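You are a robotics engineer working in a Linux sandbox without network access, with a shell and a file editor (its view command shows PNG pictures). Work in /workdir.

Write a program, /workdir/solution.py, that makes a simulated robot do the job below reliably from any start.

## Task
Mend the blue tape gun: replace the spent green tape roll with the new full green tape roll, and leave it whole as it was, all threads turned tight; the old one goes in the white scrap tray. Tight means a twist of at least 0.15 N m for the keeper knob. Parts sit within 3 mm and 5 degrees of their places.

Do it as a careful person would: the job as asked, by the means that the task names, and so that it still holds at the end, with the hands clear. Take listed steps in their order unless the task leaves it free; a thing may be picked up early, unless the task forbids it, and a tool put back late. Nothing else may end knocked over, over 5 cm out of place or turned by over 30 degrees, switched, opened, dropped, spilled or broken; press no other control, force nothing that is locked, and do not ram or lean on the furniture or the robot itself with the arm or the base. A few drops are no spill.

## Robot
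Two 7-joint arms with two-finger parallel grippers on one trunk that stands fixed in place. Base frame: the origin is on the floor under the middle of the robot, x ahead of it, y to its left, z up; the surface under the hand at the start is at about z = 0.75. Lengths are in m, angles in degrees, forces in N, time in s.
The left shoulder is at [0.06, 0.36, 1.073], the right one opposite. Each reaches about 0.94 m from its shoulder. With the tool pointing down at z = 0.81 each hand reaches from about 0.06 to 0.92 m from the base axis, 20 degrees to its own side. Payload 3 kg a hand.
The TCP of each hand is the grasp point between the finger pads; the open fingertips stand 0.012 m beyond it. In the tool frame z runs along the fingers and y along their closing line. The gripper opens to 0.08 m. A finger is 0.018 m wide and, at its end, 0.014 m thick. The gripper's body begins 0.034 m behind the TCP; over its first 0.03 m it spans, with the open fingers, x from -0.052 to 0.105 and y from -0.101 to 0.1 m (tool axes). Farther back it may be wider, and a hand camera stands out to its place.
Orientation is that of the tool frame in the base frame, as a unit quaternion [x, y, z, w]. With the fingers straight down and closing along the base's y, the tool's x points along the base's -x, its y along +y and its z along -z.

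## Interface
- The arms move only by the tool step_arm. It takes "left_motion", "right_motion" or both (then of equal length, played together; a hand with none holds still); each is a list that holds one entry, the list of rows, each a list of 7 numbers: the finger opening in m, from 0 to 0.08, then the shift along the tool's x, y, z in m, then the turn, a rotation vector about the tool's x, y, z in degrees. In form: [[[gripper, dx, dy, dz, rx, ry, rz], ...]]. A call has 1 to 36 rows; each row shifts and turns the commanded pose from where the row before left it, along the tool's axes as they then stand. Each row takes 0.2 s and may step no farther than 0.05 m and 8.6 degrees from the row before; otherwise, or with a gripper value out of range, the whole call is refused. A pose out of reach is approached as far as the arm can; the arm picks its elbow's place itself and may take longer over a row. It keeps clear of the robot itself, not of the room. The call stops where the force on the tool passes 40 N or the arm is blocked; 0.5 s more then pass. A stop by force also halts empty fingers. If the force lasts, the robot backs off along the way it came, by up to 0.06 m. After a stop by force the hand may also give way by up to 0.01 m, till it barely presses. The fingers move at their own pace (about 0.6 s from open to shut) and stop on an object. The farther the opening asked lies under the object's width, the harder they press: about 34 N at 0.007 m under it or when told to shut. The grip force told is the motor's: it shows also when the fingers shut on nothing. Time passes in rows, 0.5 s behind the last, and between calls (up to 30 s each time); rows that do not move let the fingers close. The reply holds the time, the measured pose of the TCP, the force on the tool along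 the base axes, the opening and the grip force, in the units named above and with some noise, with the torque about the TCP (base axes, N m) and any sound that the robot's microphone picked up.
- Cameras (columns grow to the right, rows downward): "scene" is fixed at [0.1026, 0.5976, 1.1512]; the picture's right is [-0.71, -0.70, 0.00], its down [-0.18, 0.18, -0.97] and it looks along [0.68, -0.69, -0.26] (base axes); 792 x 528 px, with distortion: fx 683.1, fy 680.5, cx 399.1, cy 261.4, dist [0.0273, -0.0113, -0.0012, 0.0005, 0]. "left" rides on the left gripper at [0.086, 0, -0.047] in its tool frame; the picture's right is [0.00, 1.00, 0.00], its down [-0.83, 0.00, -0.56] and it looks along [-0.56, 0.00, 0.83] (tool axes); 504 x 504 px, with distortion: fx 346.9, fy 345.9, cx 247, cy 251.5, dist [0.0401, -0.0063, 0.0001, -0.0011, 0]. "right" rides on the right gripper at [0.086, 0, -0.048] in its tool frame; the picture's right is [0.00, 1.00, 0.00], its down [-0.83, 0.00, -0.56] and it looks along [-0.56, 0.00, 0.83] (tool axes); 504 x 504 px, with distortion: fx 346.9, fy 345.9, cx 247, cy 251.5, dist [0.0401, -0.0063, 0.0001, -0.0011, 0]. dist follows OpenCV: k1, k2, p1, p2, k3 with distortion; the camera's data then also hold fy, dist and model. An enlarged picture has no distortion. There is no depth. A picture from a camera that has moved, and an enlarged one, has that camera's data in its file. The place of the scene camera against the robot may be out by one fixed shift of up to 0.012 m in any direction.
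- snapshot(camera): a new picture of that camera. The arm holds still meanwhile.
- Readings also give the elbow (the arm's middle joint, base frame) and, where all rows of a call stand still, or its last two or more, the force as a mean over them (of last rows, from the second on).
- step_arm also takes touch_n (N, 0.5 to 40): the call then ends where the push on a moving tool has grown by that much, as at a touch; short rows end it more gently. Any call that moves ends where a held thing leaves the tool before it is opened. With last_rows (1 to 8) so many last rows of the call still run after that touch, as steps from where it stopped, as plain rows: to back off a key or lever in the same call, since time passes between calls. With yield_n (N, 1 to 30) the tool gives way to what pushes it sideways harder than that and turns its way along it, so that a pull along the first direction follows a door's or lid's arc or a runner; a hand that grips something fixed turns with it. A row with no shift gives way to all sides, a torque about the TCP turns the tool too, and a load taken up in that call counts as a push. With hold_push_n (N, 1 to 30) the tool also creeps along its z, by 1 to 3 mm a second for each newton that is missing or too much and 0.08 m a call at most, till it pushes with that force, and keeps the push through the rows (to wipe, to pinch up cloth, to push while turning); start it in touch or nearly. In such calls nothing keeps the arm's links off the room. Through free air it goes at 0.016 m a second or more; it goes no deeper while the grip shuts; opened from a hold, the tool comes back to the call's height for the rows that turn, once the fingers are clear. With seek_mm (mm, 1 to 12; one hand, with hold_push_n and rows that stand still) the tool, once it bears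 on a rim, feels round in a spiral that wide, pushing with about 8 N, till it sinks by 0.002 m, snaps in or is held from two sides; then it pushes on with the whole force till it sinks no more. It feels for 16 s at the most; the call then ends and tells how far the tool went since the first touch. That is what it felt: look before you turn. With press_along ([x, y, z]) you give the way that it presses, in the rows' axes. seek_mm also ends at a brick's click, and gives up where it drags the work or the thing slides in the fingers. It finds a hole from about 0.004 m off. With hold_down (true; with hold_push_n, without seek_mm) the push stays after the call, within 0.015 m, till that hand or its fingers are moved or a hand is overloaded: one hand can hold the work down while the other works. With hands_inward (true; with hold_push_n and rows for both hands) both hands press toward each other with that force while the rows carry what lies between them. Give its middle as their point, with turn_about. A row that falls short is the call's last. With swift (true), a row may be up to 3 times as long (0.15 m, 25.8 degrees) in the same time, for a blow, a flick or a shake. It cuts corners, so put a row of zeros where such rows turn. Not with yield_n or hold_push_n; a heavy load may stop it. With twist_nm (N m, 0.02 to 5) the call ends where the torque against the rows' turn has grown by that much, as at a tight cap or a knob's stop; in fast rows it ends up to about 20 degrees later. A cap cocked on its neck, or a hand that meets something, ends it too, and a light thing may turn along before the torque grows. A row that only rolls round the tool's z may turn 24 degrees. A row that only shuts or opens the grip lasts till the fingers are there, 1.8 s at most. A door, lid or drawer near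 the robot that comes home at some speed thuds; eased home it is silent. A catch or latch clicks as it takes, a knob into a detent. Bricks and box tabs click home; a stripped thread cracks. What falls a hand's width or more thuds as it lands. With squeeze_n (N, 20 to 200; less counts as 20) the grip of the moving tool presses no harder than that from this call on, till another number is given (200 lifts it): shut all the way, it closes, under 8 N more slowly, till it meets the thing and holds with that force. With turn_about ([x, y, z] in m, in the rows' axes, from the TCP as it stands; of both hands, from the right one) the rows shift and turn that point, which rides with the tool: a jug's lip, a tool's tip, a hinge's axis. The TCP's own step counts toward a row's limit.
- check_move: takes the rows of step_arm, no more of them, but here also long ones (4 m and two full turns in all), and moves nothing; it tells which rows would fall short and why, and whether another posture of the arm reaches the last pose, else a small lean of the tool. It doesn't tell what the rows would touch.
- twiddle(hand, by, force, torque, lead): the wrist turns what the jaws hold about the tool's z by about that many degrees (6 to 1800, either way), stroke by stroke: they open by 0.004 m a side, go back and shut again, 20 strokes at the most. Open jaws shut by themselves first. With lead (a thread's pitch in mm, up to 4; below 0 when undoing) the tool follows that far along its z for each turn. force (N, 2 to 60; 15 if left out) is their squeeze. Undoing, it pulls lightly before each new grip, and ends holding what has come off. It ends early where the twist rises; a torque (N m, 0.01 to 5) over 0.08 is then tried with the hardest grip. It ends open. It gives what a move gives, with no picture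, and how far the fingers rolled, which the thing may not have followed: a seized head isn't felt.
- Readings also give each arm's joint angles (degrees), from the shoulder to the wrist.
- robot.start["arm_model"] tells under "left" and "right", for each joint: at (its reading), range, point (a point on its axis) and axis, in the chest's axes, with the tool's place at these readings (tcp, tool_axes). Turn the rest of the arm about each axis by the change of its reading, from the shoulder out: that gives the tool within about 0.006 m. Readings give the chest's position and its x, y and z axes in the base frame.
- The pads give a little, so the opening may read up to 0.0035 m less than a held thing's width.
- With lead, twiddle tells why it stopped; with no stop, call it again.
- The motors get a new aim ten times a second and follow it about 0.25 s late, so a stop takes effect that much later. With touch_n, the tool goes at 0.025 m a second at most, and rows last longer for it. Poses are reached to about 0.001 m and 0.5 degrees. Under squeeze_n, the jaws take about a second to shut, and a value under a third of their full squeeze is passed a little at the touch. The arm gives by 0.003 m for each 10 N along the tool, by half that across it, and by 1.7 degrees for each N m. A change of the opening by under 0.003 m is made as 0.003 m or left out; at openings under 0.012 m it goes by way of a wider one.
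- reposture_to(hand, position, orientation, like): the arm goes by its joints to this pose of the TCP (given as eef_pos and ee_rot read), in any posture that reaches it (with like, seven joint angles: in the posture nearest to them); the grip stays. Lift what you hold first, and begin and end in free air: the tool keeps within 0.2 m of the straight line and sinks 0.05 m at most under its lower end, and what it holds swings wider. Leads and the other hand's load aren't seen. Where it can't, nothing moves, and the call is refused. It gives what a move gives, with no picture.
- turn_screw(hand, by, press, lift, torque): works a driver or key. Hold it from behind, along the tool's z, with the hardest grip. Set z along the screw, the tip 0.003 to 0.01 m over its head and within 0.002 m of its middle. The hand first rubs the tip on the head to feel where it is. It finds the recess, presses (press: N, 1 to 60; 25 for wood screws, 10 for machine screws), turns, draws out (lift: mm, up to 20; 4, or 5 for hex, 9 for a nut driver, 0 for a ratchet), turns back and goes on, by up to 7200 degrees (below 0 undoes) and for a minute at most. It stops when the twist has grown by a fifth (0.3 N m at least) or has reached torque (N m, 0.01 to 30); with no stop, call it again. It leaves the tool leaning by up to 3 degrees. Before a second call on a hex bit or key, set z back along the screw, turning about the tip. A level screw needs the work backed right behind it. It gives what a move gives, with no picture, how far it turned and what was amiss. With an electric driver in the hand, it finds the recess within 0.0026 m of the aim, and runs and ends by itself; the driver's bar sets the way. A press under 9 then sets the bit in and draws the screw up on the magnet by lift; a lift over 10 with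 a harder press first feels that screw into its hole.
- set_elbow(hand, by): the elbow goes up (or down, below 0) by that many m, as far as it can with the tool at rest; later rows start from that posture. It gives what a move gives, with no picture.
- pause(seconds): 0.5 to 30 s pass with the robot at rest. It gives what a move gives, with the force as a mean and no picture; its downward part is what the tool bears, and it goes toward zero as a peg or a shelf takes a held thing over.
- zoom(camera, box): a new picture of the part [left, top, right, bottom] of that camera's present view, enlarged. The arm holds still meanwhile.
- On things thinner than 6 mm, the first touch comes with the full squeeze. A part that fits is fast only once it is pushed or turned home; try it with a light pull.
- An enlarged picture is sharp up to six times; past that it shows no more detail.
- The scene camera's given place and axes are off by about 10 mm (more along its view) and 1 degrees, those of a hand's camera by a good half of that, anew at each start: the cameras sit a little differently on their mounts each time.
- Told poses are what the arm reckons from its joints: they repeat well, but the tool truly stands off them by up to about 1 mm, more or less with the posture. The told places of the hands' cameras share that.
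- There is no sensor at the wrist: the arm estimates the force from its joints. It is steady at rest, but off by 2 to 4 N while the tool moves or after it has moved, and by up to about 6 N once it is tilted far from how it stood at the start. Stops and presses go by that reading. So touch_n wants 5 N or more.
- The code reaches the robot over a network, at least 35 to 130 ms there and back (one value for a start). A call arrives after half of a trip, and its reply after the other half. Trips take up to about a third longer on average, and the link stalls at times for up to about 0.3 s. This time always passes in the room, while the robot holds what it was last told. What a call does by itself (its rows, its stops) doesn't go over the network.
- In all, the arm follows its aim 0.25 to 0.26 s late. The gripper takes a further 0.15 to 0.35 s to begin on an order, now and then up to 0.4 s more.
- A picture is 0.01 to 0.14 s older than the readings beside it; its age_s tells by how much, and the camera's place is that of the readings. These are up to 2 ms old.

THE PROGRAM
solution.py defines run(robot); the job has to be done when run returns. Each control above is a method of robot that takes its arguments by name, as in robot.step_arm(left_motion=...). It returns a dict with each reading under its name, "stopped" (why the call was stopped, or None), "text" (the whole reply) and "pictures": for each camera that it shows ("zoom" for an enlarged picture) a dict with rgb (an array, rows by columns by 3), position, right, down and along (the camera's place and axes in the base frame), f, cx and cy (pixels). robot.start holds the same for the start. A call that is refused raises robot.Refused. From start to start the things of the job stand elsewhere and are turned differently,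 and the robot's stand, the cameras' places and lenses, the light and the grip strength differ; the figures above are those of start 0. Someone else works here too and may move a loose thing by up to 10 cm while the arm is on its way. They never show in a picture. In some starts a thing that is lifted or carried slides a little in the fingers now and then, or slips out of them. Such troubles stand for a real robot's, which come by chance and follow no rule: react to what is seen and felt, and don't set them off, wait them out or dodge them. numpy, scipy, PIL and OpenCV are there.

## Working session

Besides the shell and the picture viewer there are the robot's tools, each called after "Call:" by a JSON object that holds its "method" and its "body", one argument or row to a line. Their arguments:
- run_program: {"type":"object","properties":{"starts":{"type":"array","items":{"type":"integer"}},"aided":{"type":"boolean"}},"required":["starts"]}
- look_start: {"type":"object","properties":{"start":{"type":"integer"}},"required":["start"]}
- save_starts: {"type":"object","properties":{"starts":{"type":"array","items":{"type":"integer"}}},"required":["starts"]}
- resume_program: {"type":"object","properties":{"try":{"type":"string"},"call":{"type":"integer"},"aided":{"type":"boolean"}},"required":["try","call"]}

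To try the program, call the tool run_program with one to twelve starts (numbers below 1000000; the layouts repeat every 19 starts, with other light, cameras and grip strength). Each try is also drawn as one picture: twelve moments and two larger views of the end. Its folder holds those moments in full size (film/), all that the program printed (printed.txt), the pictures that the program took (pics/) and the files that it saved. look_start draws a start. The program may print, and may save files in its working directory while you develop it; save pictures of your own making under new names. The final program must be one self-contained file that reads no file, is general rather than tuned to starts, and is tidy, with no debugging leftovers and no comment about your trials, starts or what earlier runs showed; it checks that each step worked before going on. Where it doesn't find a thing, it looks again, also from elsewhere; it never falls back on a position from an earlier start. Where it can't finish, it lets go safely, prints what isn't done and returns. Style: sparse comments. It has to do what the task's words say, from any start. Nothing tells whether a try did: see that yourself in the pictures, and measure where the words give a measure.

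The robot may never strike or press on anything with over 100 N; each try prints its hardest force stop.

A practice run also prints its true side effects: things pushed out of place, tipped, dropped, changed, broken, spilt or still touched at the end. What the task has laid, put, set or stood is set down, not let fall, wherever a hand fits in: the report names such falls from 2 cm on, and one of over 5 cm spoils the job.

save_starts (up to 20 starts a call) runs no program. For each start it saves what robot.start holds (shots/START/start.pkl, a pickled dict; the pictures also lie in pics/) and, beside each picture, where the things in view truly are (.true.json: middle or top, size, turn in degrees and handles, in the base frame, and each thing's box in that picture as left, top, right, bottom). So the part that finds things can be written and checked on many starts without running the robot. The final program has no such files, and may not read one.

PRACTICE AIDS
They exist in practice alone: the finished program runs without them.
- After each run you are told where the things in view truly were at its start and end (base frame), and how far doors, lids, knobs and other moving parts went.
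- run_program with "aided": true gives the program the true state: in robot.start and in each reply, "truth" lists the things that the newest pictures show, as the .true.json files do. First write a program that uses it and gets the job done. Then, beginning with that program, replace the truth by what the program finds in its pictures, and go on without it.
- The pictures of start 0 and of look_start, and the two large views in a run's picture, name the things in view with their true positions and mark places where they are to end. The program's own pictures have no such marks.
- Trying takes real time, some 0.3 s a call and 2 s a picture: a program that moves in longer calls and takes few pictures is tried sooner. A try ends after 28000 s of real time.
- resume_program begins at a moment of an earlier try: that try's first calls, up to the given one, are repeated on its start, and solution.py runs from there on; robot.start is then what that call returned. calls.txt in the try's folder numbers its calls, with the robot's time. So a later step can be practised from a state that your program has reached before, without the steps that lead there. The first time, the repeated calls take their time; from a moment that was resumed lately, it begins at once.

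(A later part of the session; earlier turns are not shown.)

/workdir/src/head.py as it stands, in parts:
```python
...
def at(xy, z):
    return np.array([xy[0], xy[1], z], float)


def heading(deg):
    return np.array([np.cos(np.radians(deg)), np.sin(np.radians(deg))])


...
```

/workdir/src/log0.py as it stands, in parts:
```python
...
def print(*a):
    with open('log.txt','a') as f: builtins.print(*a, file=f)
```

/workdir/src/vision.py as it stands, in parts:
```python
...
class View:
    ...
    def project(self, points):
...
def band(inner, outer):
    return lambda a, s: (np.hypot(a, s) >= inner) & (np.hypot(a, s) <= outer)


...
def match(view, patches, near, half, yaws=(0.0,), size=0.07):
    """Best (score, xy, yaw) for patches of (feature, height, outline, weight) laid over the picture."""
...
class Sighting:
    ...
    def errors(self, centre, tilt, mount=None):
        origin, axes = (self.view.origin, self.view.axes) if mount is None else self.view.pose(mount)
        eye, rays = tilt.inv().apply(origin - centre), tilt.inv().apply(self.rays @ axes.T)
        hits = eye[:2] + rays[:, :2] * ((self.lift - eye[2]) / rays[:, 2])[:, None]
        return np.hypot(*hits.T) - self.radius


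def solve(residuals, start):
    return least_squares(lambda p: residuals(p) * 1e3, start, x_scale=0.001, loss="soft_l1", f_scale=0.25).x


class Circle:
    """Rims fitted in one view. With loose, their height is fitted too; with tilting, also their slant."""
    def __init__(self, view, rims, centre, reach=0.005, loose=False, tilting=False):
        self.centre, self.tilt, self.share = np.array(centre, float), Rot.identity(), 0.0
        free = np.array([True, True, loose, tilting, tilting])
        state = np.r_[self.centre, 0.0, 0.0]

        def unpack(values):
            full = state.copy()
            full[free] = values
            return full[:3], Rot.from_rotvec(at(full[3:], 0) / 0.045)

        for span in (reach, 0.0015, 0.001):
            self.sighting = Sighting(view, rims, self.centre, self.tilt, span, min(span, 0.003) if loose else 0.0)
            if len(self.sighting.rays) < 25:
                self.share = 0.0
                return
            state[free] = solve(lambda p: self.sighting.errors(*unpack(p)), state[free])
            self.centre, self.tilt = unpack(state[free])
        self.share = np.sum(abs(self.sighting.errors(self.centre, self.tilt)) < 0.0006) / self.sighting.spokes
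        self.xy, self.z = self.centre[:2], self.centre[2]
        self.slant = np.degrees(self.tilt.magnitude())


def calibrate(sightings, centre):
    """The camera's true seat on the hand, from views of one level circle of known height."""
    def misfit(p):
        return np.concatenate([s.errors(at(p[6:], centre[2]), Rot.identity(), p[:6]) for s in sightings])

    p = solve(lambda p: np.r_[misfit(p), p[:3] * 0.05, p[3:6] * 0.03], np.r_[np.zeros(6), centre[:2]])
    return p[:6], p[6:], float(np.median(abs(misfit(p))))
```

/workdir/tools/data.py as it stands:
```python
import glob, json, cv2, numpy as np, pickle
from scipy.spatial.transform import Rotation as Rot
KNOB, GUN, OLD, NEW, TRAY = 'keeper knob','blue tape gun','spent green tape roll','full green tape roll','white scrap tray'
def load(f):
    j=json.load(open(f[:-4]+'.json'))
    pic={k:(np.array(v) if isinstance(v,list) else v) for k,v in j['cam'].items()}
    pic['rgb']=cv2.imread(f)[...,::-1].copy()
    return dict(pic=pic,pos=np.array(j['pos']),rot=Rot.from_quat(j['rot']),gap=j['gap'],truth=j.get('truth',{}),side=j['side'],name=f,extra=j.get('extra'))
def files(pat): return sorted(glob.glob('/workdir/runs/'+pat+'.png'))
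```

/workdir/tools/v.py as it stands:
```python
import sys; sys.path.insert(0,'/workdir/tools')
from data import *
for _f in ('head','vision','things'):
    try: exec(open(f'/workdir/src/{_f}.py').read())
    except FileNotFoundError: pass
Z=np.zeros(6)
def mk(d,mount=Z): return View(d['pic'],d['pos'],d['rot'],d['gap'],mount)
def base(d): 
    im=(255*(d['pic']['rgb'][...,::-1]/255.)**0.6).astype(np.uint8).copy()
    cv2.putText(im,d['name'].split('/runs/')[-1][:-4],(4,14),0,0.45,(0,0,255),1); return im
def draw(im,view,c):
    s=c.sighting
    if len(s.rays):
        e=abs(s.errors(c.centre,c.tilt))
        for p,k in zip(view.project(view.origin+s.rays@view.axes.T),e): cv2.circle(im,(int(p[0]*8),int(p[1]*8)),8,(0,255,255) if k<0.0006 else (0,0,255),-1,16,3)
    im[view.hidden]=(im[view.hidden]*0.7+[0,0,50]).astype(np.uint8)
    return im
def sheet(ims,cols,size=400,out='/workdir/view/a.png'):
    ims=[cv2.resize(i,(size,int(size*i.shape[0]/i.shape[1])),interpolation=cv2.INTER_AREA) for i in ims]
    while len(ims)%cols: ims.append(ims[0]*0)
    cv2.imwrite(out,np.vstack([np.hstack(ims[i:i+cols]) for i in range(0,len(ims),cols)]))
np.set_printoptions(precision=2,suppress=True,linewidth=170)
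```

View /workdir/view/a.png

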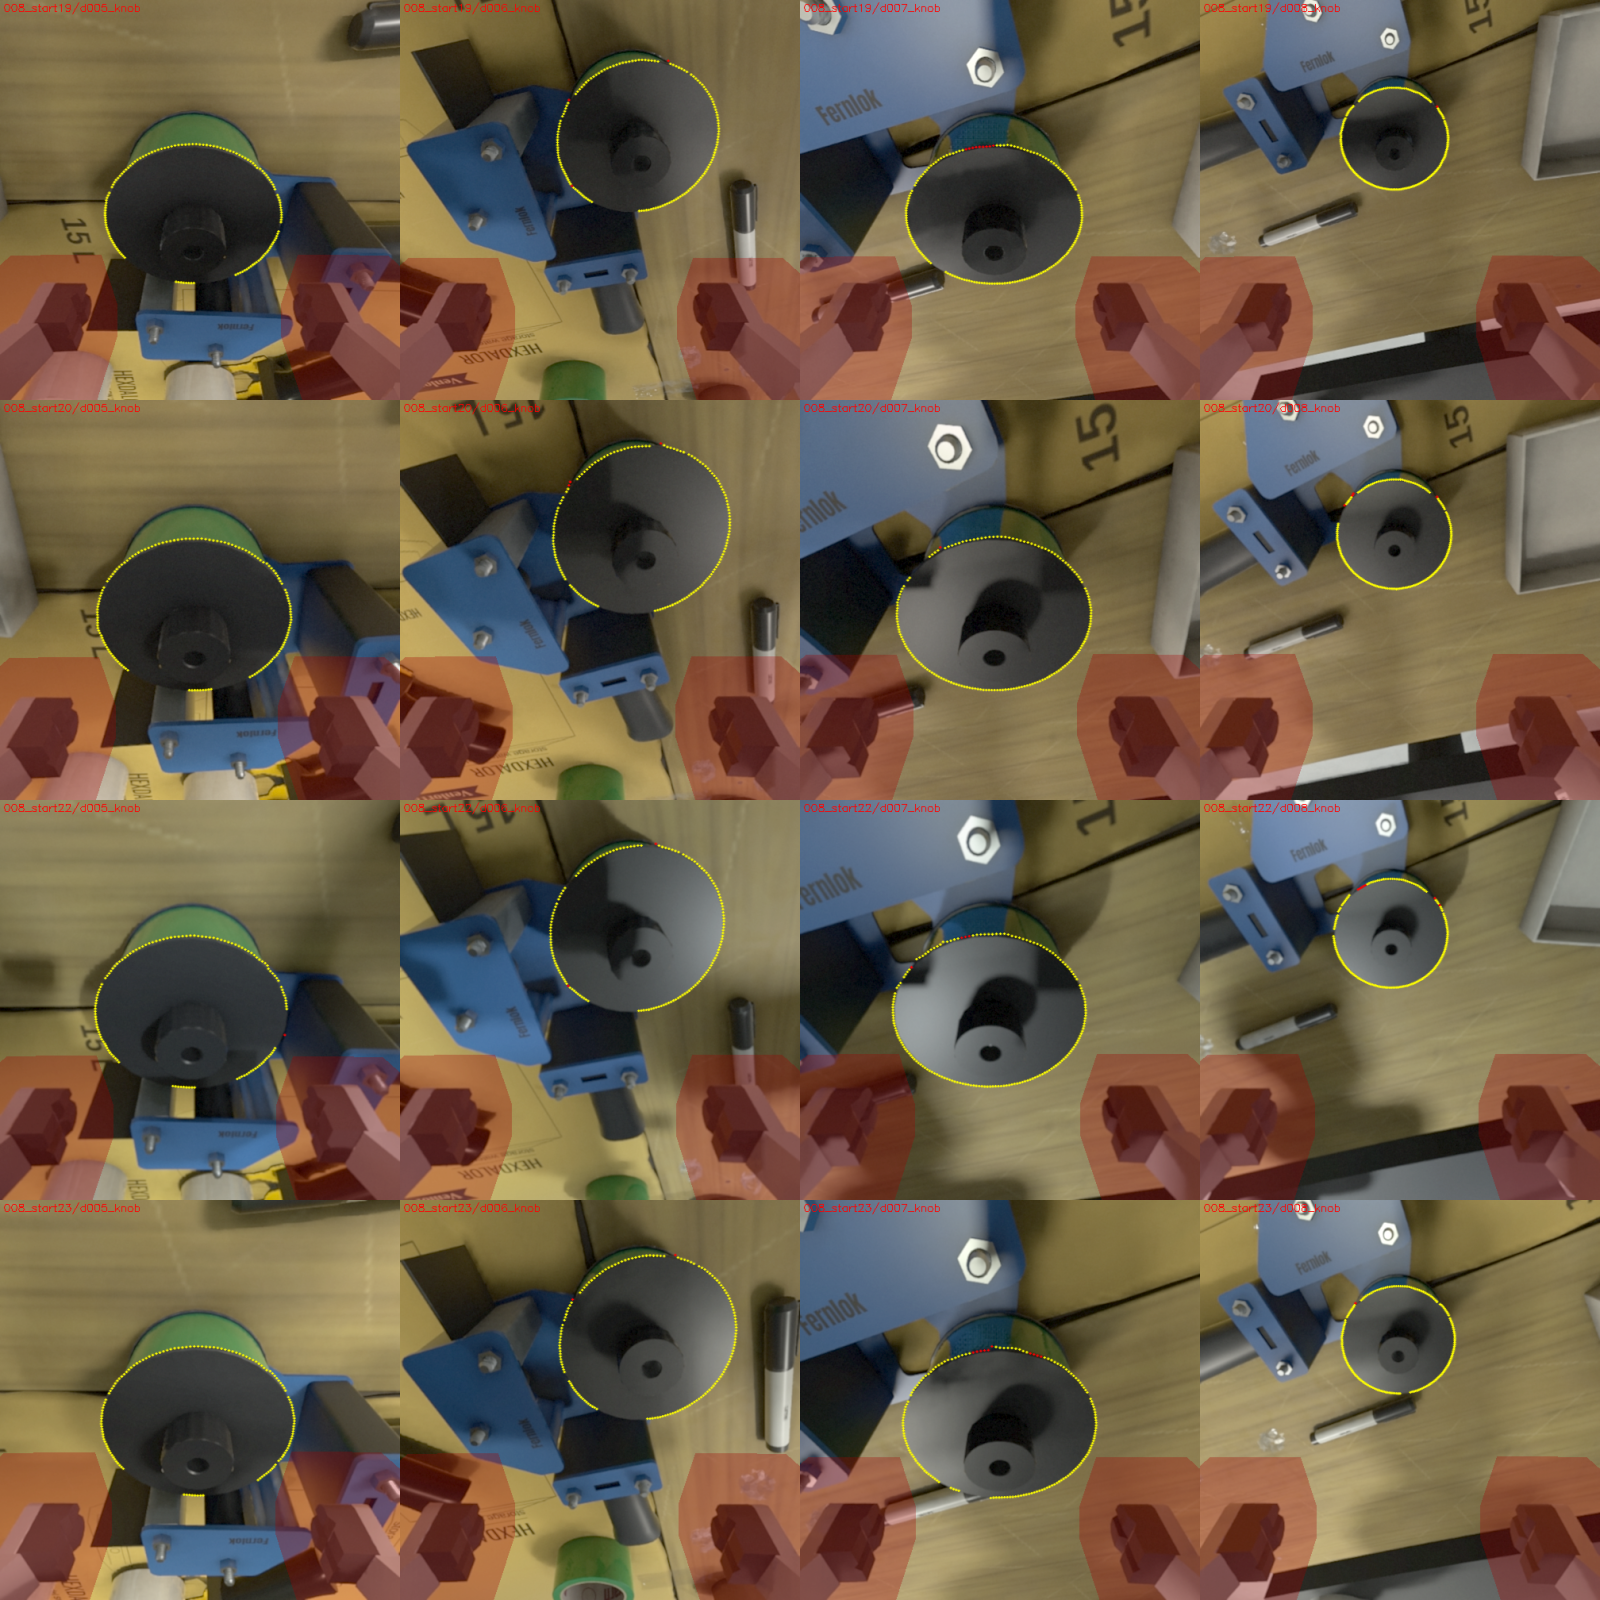

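```bash
cd /workdir/tools && cat >> v.py <<'EOF'
_M={}
def mount_of(run,rim=None):
    if run in _M and rim is None: return _M[run]
    fs=sorted(glob.glob(run+'/d0??_knob.png'))[:4]; cs=[]
    for f in fs:
        d=load(f); v=mk(d); k=np.array(d['truth'][KNOB]['centre'])
        sc,xy,_=match(v,[('grey',0.814,band(0,0.042),1),('grey',0.814,band(0.046,0.056),-1)],k,0.03)
        cs.append(Circle(v,[rim or Rim('chroma',0.0438,0.0018)],at(xy,0.814),0.005,loose=True))
    m,xy,res=calibrate([c.sighting for c in cs],at(cs[0].centre,0.814))
    _M[run]=m,xy-k[:2],res
    return _M[run]
EOF
cat > t2.py <<'EOF'
from v import *
runs=[r for r in sorted(glob.glob('/workdir/runs/008*')) if '36' not in r]
for rad in (0.0436,0.0437,0.0438,0.0439):
  for drop in (0.001,0.0015,0.002,0.0025):
    o=[mount_of(r,Rim('chroma',rad,drop)) for r in runs]
    m=np.mean([x[0] for x in o],0)
    print(rad,drop,'%.3f'%(1e3*np.mean([x[2] for x in o])),m[:3]*1e3,np.degrees(m[3:]))
_M.clear()
# radial profiles in calibrated frame
import matplotlib; matplotlib.use('Agg')
EOF
python t2.py 2>&1 | tail -20
cat > t3.py <<'EOF'
from v import *
def ortho(v,d,c,z,half=0.06,res=0.0003):
    s=np.arange(-half,half,res); x,y=np.meshgrid(c[0]+s,c[1]+s,indexing='ij')
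    m=v.project(np.dstack([x,y,np.full_like(x,z)])).astype(np.float32)
    im=cv2.remap(base(d),m,None,cv2.INTER_CUBIC)
    n=len(s)//2
    for r in (0.038,0.041,0.044,0.0505):
        for a in range(0,360,15):
            p=n+heading(a)*r/res; cv2.circle(im,(int(p[0]*8),int(p[1]*8)),6,(0,0,255),-1,16,3)
    cv2.circle(im,(n,n),2,(0,0,255),-1)
    return im
ims=[]
for s in (9,1,16):
    run=f'/workdir/runs/007_start{s}'; m,off,res=mount_of(run); print(s,m[:3]*1e3,np.degrees(m[3:]),off*1e3,res*1e3)
    for tag,name,z in (('old_hi',OLD,0.811),('hub',OLD,0.763),('new_seated',NEW,0.811),('new_seated',NEW,0.8245)):
        f=glob.glob(run+f'/d*_{tag}.png')[0]; d=load(f); v=mk(d,m)
        if tag=='hub': c=np.array(load(glob.glob(run+'/d*_old_hi.png')[0])['truth'][OLD]['centre'])
        else: c=np.array(d['truth'][name]['centre'])
        ims.append(ortho(v,d,c[:2]+off,z))
sheet(ims,4)
EOF
python t3.py
```

```text
0.0436 0.0015 0.093 [-0.5  -0.38 -0.52] [-0.07  0.19 -0.08]
0.0436 0.002 0.099 [-0.43 -0.61 -0.62] [-0.13  0.16 -0.04]
0.0436 0.0025 0.112 [-0.36 -0.85 -0.73] [-0.19  0.14  0.01]
0.0437 0.001 0.091 [-0.54 -0.32 -0.69] [-0.07  0.21 -0.1 ]
0.0437 0.0015 0.088 [-0.48 -0.56 -0.79] [-0.13  0.18 -0.05]
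0.0437 0.002 0.094 [-0.41 -0.79 -0.9 ] [-0.19  0.15 -0.01]
0.0437 0.0025 0.108 [-0.35 -1.04 -1.  ] [-0.26  0.13  0.04]
0.0438 0.001 0.093 [-0.53 -0.5  -0.97] [-0.13  0.2  -0.07]
0.0438 0.0015 0.092 [-0.47 -0.74 -1.07] [-0.19  0.17 -0.02]
0.0438 0.002 0.099 [-0.4  -0.98 -1.17] [-0.26  0.15  0.02]
0.0438 0.0025 0.114 [-0.34 -1.23 -1.28] [-0.32  0.13  0.07]
0.0439 0.001 0.101 [-0.52 -0.68 -1.24] [-0.19  0.19 -0.04]
0.0439 0.0015 0.099 [-0.45 -0.92 -1.35] [-0.26  0.17  0.01]
0.0439 0.002 0.107 [-0.31 -1.17 -1.44] [-0.32  0.09  0.13]
0.0439 0.0025 0.119 [-0.33 -1.42 -1.55] [-0.39  0.12  0.09]
Traceback (most recent call last):
  File "/workdir/tools/t2.py", line 8, in <module>
    _M.clear()
    ^^
NameError: name '_M' is not defined
9 [-1.93  3.46 -4.49] [ 0.16  0.16 -0.53] [-0.05  0.79] 0.20725345120087627
1 [4.78 1.31 3.3 ] [ 0.15  0.05 -0.68] [-0.86  0.65] 0.1419629318275932
16 [ 3.41  3.99 -4.38] [-0.55  0.55  0.02] [ 0.58 -0.52] 0.15956181262496635
```

View /workdir/view/a.png

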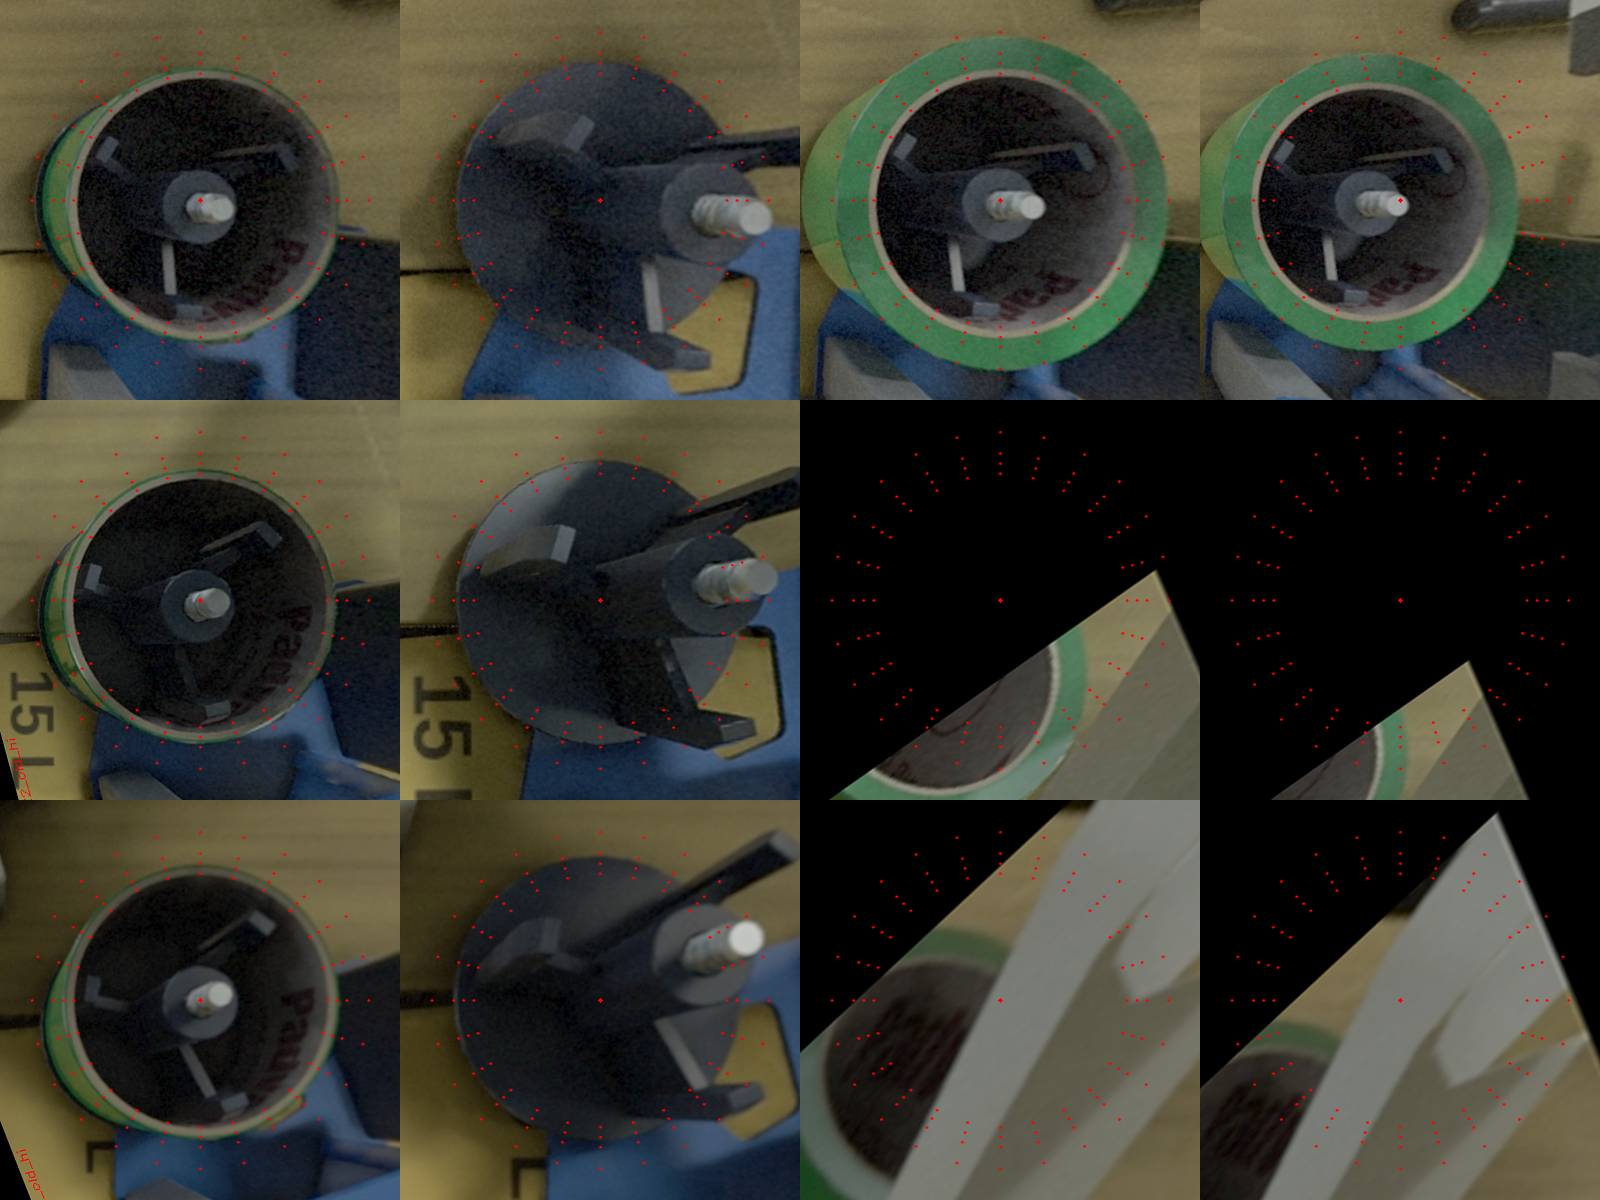

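```bash
cd /workdir/tools && sed -i "s/Rim('chroma',0.0438,0.0018)/Rim('chroma',0.0437,0.0015)/" v.py && cat > t4.py <<'EOF'
from v import *
runs=[r for r in sorted(glob.glob('/workdir/runs/008*')) if '36' not in r]
ims=[]
for label,rims in (('inner',[Rim('greener',0.0407)]),('outer',[Rim('redder',0.0505,0.048)]),('both',[Rim('greener',0.0407),Rim('redder',0.0505,0.048)])):
  print(label); E=[]
  for run in runs:
    m,off,res=mount_of(run); line=run[-2:]; e=[]
    for tag in ('d015','d016','d017'):
        d=load(glob.glob(run+f'/{tag}*.png')[0]); v=mk(d,m); k=np.array(d['truth'][NEW]['centre'])
        top=k+[0,0,0.024]; top[:2]+=off
        c=Circle(v,rims,top+[0.002,-0.002,0],0.005,loose=True,tilting=tag=='d017' and label=='both')
        line+=f' | {c.share:.2f} {(c.centre-top)*1e3} sl {c.slant:.1f}/{d["truth"][NEW]["tilt"]}'; e.append((c.centre-top)*1e3)
        if label=='both' and len(ims)<12: ims.append(draw(base(d),v,c))
    print(line); E.append(e)
  print(np.median(E,0))
sheet(ims,3,480)
EOF
python t4.py
```

```text
innerTraceback (most recent call last):
  File "/workdir/tools/t4.py", line 12, in <module>
    line+=f' | {c.share:.2f} {(c.centre-top)*1e3} sl {c.slant:.1f}/{d["truth"][NEW]["tilt"]}'; e.append((c.centre-top)*1e3)
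                                                      ^^^^^^^
AttributeError: 'Circle' object has no attribute 'slant'
```

View /workdir/view/a.png

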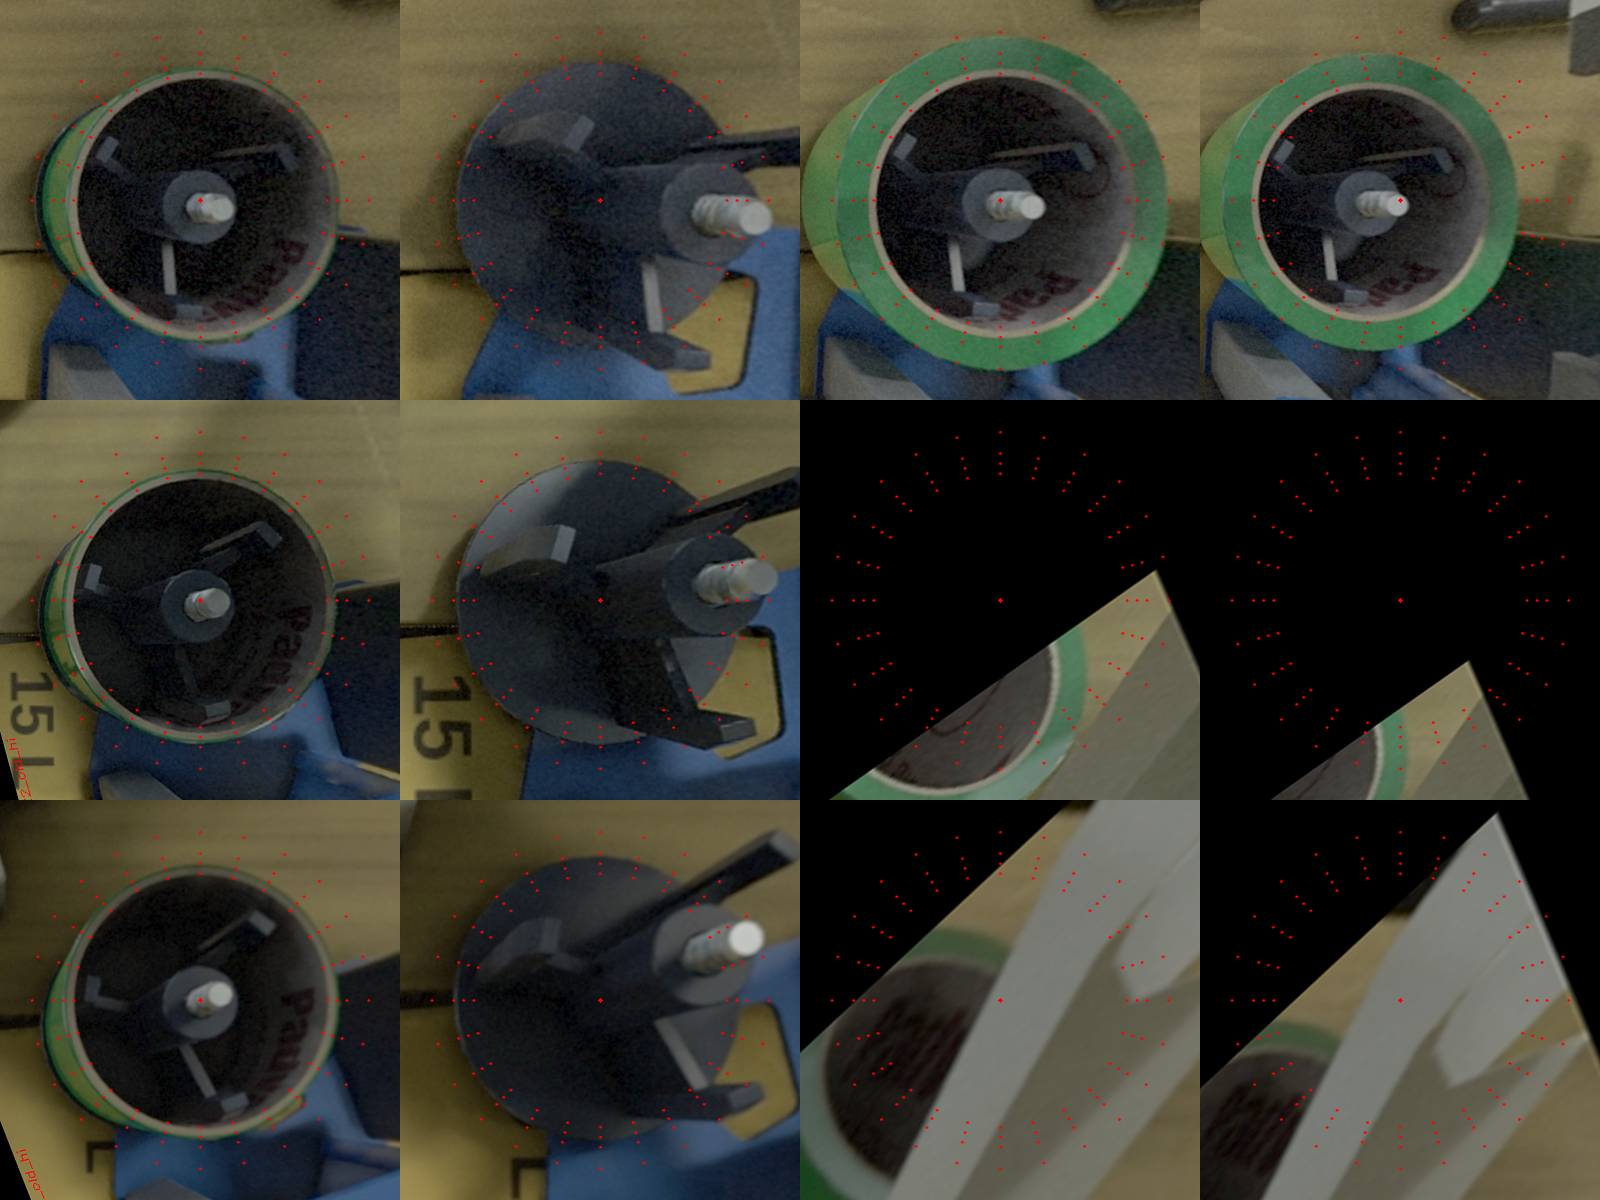

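```bash
cd /workdir && python - <<'EOF'
s=open('src/vision.py').read()
s=s.replace("""            if len(self.sighting.rays) < 25:
                self.share = 0.0
                return
            state[free] = solve(lambda p: self.sighting.errors(*unpack(p)), state[free])
            self.centre, self.tilt = unpack(state[free])
        self.share = np.sum(abs(self.sighting.errors(self.centre, self.tilt)) < 0.0006) / self.sighting.spokes
""","""            if len(self.sighting.rays) < 25:
                break
            state[free] = solve(lambda p: self.sighting.errors(*unpack(p)), state[free])
            self.centre, self.tilt = unpack(state[free])
        self.share = np.sum(abs(self.sighting.errors(self.centre, self.tilt)) < 0.0006) / self.sighting.spokes
""").replace("self.centre, self.tilt, self.share = np.array(centre, float), Rot.identity(), 0.0","self.centre, self.tilt = np.array(centre, float), Rot.identity()")
open('src/vision.py','w').write(s)
EOF
cd tools; python t4.py
```

```text
inner
19 | 0.48 [ 3.43  7.57 -3.16] sl 0.0/0 | 0.42 [ 5.1  10.48 -4.5 ] sl 0.0/0 | 0.00 [ 2. -2.  0.] sl 0.0/0
20 | 1.00 [ 0.12  0.83 -1.7 ] sl 0.0/0 | 0.83 [ 0.54  0.78 -1.31] sl 0.0/0 | 0.00 [ 2. -2.  0.] sl 0.0/0
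22 | 1.00 [ 0.09  1.24 -2.38] sl 0.0/0 | 0.72 [ 0.59  1.21 -1.74] sl 0.0/0 | 0.00 [ 2. -2.  0.] sl 0.0/0
23 | 1.00 [-0.13  2.07 -1.53] sl 0.0/0 | 0.82 [ 0.37  2.09 -1.21] sl 0.0/0 | 0.00 [ 2. -2.  0.] sl 0.0/1
24 | 1.00 [ 0.26  0.64 -2.34] sl 0.0/0 | 0.83 [ 1.06  0.93 -1.41] sl 0.0/0 | 0.00 [ 2. -2.  0.] sl 0.0/0
25 | 1.00 [-0.65  2.57 -1.86] sl 0.0/0 | 0.01 [ 2. -2.  0.] sl 0.0/0 | 1.00 [ 0.8   0.96 -1.47] sl 0.0/0
26 | 1.00 [ 0.78  0.48 -1.99] sl 0.0/0 | 0.81 [ 1.36  0.85 -1.35] sl 0.0/0 | 0.00 [ 2. -2.  0.] sl 0.0/0
28 | 0.51 [-0.88  3.08 -1.87] sl 0.0/0 | 0.02 [ 2. -2.  0.] sl 0.0/0 | 0.00 [ 2. -2.  0.] sl 0.0/0
32 | 1.00 [ 0.13  1.02 -1.86] sl 0.0/0 | 0.82 [ 0.22  1.38 -1.26] sl 0.0/0 | 0.00 [ 2. -2.  0.] sl 0.0/0
35 | 1.00 [-0.19  0.04 -2.43] sl 0.0/0 | 0.49 [ 1.57  0.58 -1.97] sl 0.0/0 | 0.94 [ 0.6   0.19 -2.43] sl 0.0/0
37 | 1.00 [-0.43  0.9  -2.19] sl 0.0/0 | 0.83 [ 0.04  0.88 -1.4 ] sl 0.0/0 | 0.00 [ 2. -2.  0.] sl 0.0/0
[[ 0.09  1.02 -1.99]
 [ 1.06  0.88 -1.35]
 [ 2.   -2.    0.  ]]
outer
19 | 0.49 [ 4.11  7.39 -3.62] sl 0.0/0 | 0.57 [ 3.98  6.91 -3.1 ] sl 0.0/0 | 0.00 [ 2. -2.  0.] sl 0.0/0
20 | 0.84 [ 0.16  0.79 -2.42] sl 0.0/0 | 0.59 [ 0.6   0.79 -1.81] sl 0.0/0 | 0.29 [ 0.29  1.86 -0.88] sl 0.0/0
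22 | 0.86 [ 0.05  1.2  -2.92] sl 0.0/0 | 0.58 [ 0.67  1.09 -2.07] sl 0.0/0 | 0.29 [ 1.11  1.08 -1.93] sl 0.0/0
23 | 0.83 [-0.15  2.2  -2.65] sl 0.0/0 | 0.61 [ 0.54  2.21 -1.95] sl 0.0/0 | 0.29 [ 0.96  1.55 -0.62] sl 0.0/1
24 | 0.96 [ 0.26  0.65 -3.5 ] sl 0.0/0 | 0.71 [ 1.12  0.92 -2.21] sl 0.0/0 | 0.33 [ 1.07  0.87 -0.95] sl 0.0/0
25 | 0.82 [-0.73  2.34 -2.3 ] sl 0.0/0 | 0.05 [-1.59  1.65 -1.02] sl 0.0/0 | 0.82 [ 0.71  0.88 -1.98] sl 0.0/0
26 | 0.89 [ 0.76  0.4  -2.71] sl 0.0/0 | 0.63 [ 1.38  0.8  -1.92] sl 0.0/0 | 0.33 [ 0.27  0.8  -0.52] sl 0.0/0
28 | 0.47 [ 0.16  4.67 -3.21] sl 0.0/0 | 0.45 [ 0.16  5.07 -2.85] sl 0.0/0 | 0.00 [ 2. -2.  0.] sl 0.0/0
32 | 0.85 [ 0.02  1.05 -2.72] sl 0.0/0 | 0.67 [ 0.3   1.55 -2.  ] sl 0.0/0 | 0.34 [-0.51  1.56 -0.7 ] sl 0.0/0
35 | 0.75 [-0.28 -0.03 -2.96] sl 0.0/0 | 0.50 [ 1.82  1.17 -2.75] sl 0.0/0 | 0.76 [ 0.49  0.3  -3.02] sl 0.0/0
37 | 0.81 [-0.5   0.88 -2.92] sl 0.0/0 | 0.59 [ 0.16  0.92 -1.95] sl 0.0/0 | 0.30 [ 0.35  1.04 -0.55] sl 0.0/0
[[ 0.05  1.05 -2.92]
 [ 0.6   1.17 -2.  ]
 [ 0.71  0.88 -0.7 ]]
both
19 | 0.47 [ 3.3   7.27 -3.08] sl 0.0/0 | 0.42 [ 3.13  7.13 -2.9 ] sl 0.0/0 | 0.00 [ 2. -2.  0.] sl 0.0/0
20 | 0.92 [ 0.12  0.88 -2.17] sl 0.0/0 | 0.71 [ 0.59  0.8  -1.58] sl 0.0/0 | 0.17 [ 1.5   3.98 -3.93] sl 2.4/0
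22 | 0.93 [ 0.06  1.27 -2.74] sl 0.0/0 | 0.65 [ 0.64  1.17 -1.92] sl 0.0/0 | 0.16 [-2.86 -4.24  6.99] sl 5.2/0
23 | 0.92 [-0.16  2.23 -2.26] sl 0.0/0 | 0.71 [ 0.49  2.18 -1.6 ] sl 0.0/0 | 0.18 [ 2.14  3.45 -3.2 ] sl 2.3/1
24 | 0.93 [ 0.25  0.73 -3.05] sl 0.0/0 | 0.75 [ 1.12  0.94 -1.78] sl 0.0/0 | 0.20 [ 1.36  1.3  -1.11] sl 1.0/0
25 | 0.90 [-0.7   2.57 -2.18] sl 0.0/0 | 0.07 [-1.58  1.94 -3.89] sl 0.0/0 | 0.91 [ 0.76  1.03 -1.67] sl 0.4/0
26 | 0.95 [ 0.77  0.49 -2.45] sl 0.0/0 | 0.72 [ 1.4   0.81 -1.58] sl 0.0/0 | 0.20 [ 0.63  1.07 -0.75] sl 0.7/0
28 | 0.57 [-0.33  4.02 -2.51] sl 0.0/0 | 0.50 [-0.54  4.49 -2.13] sl 0.0/0 | 0.00 [ 2. -2.  0.] sl 0.0/0
32 | 0.92 [ 0.06  1.11 -2.42] sl 0.0/0 | 0.74 [ 0.28  1.55 -1.75] sl 0.0/0 | 0.23 [-0.34  1.68 -0.69] sl 0.4/0
35 | 0.88 [-0.23  0.09 -2.8 ] sl 0.0/0 | 0.50 [ 1.81  0.85 -2.29] sl 0.0/0 | 0.85 [ 0.65  0.22 -2.63] sl 0.4/0
37 | 0.90 [-0.47  0.98 -2.68] sl 0.0/0 | 0.71 [ 0.13  0.93 -1.69] sl 0.0/0 | 0.19 [ 1.08  2.21 -2.1 ] sl 1.4/0
[[ 0.06  1.11 -2.51]
 [ 0.59  1.17 -1.78]
 [ 1.08  1.07 -1.11]]
```

View /workdir/view/a.png

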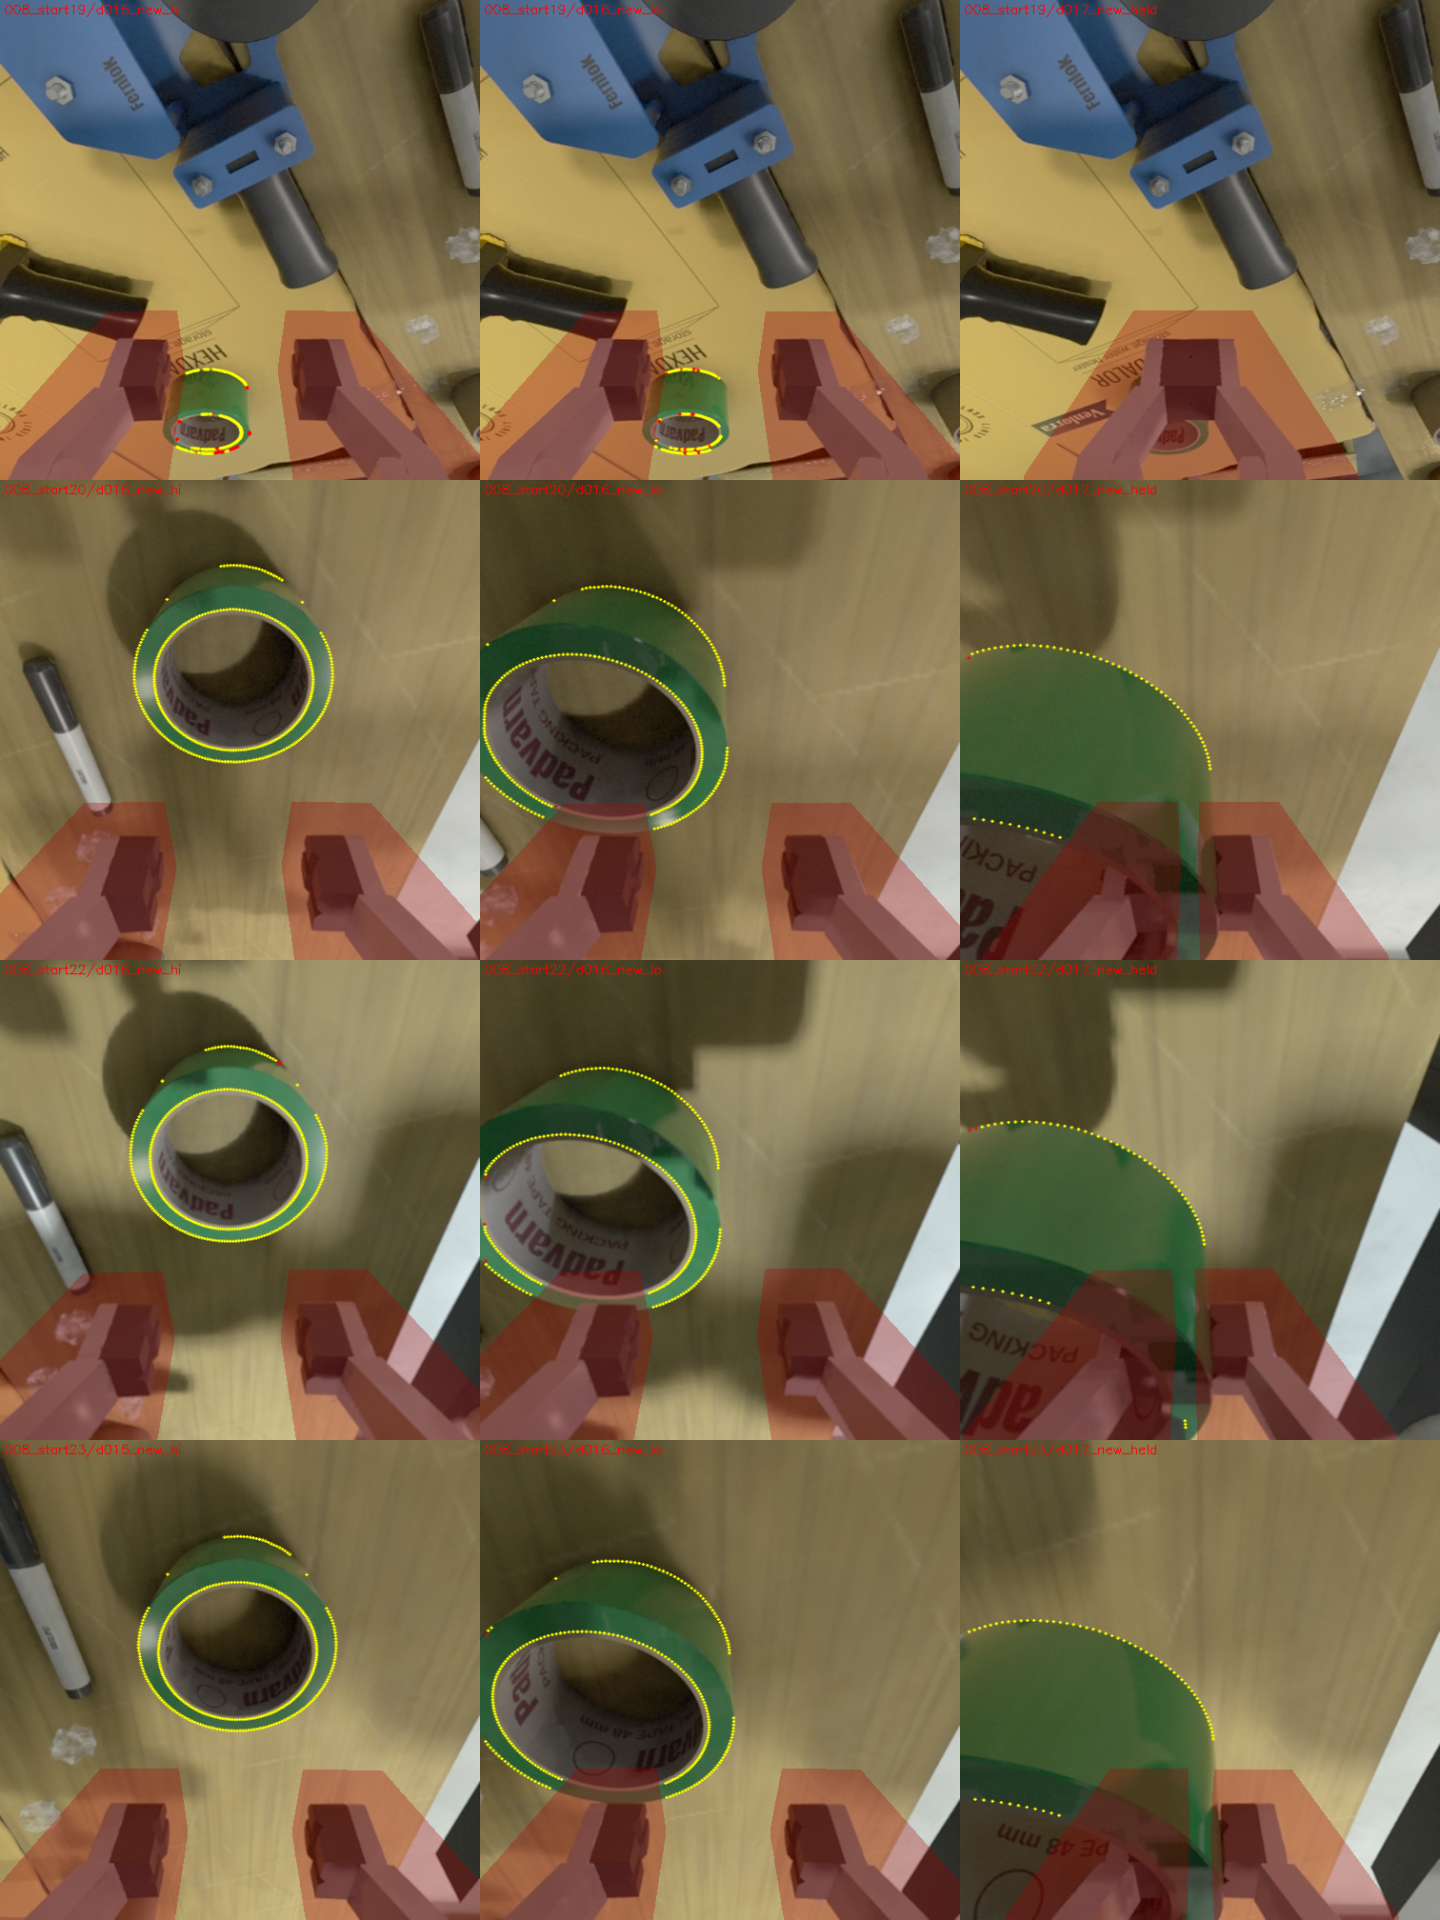

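```bash
cd /workdir/tools && cat > t5.py <<'EOF'
from v import *
runs=[r for r in sorted(glob.glob('/workdir/runs/008*')) if '36' not in r]
out=[]
for tag,z in (('d004',0.82),('d006',0.82),('d008',0.82),('d004',0.787)):
    acc=[]
    for run in runs:
        m,off,res=mount_of(run)
        d=load(glob.glob(run+f'/{tag}*.png')[0]); v=mk(d,m); k=np.array(d['truth'][KNOB]['centre'])[:2]+off; a=d['truth'][GUN]['yaw']+90
        A,S=np.meshgrid(np.arange(-0.06,0.14,0.0004),np.arange(-0.09,0.23,0.0004),indexing='ij')
        P=k+A[...,None]*heading(a)+S[...,None]*heading(a+90)
        mm=v.project(np.dstack([P,np.full_like(A,z)])).astype(np.float32)
        acc.append(cv2.remap(base(d),mm,None,cv2.INTER_CUBIC))
    im=np.median(acc,0).astype(np.uint8)
    for g in np.arange(-0.08,0.23,0.02):
        x=int(round((g+0.09)/0.0004)); im[::3,x]=255; cv2.putText(im,str(int(round(g*1000))),(x+1,10),0,0.35,(0,0,255))
    for g in np.arange(-0.04,0.13,0.02):
        y=int(round((g+0.06)/0.0004)); im[y,::3]=255; cv2.putText(im,str(int(round(g*1000))),(0,y-1),0,0.35,(0,0,255))
    out.append(im)
sheet(out,2,800)
EOF
python t5.py
```

```text
(no output)
```

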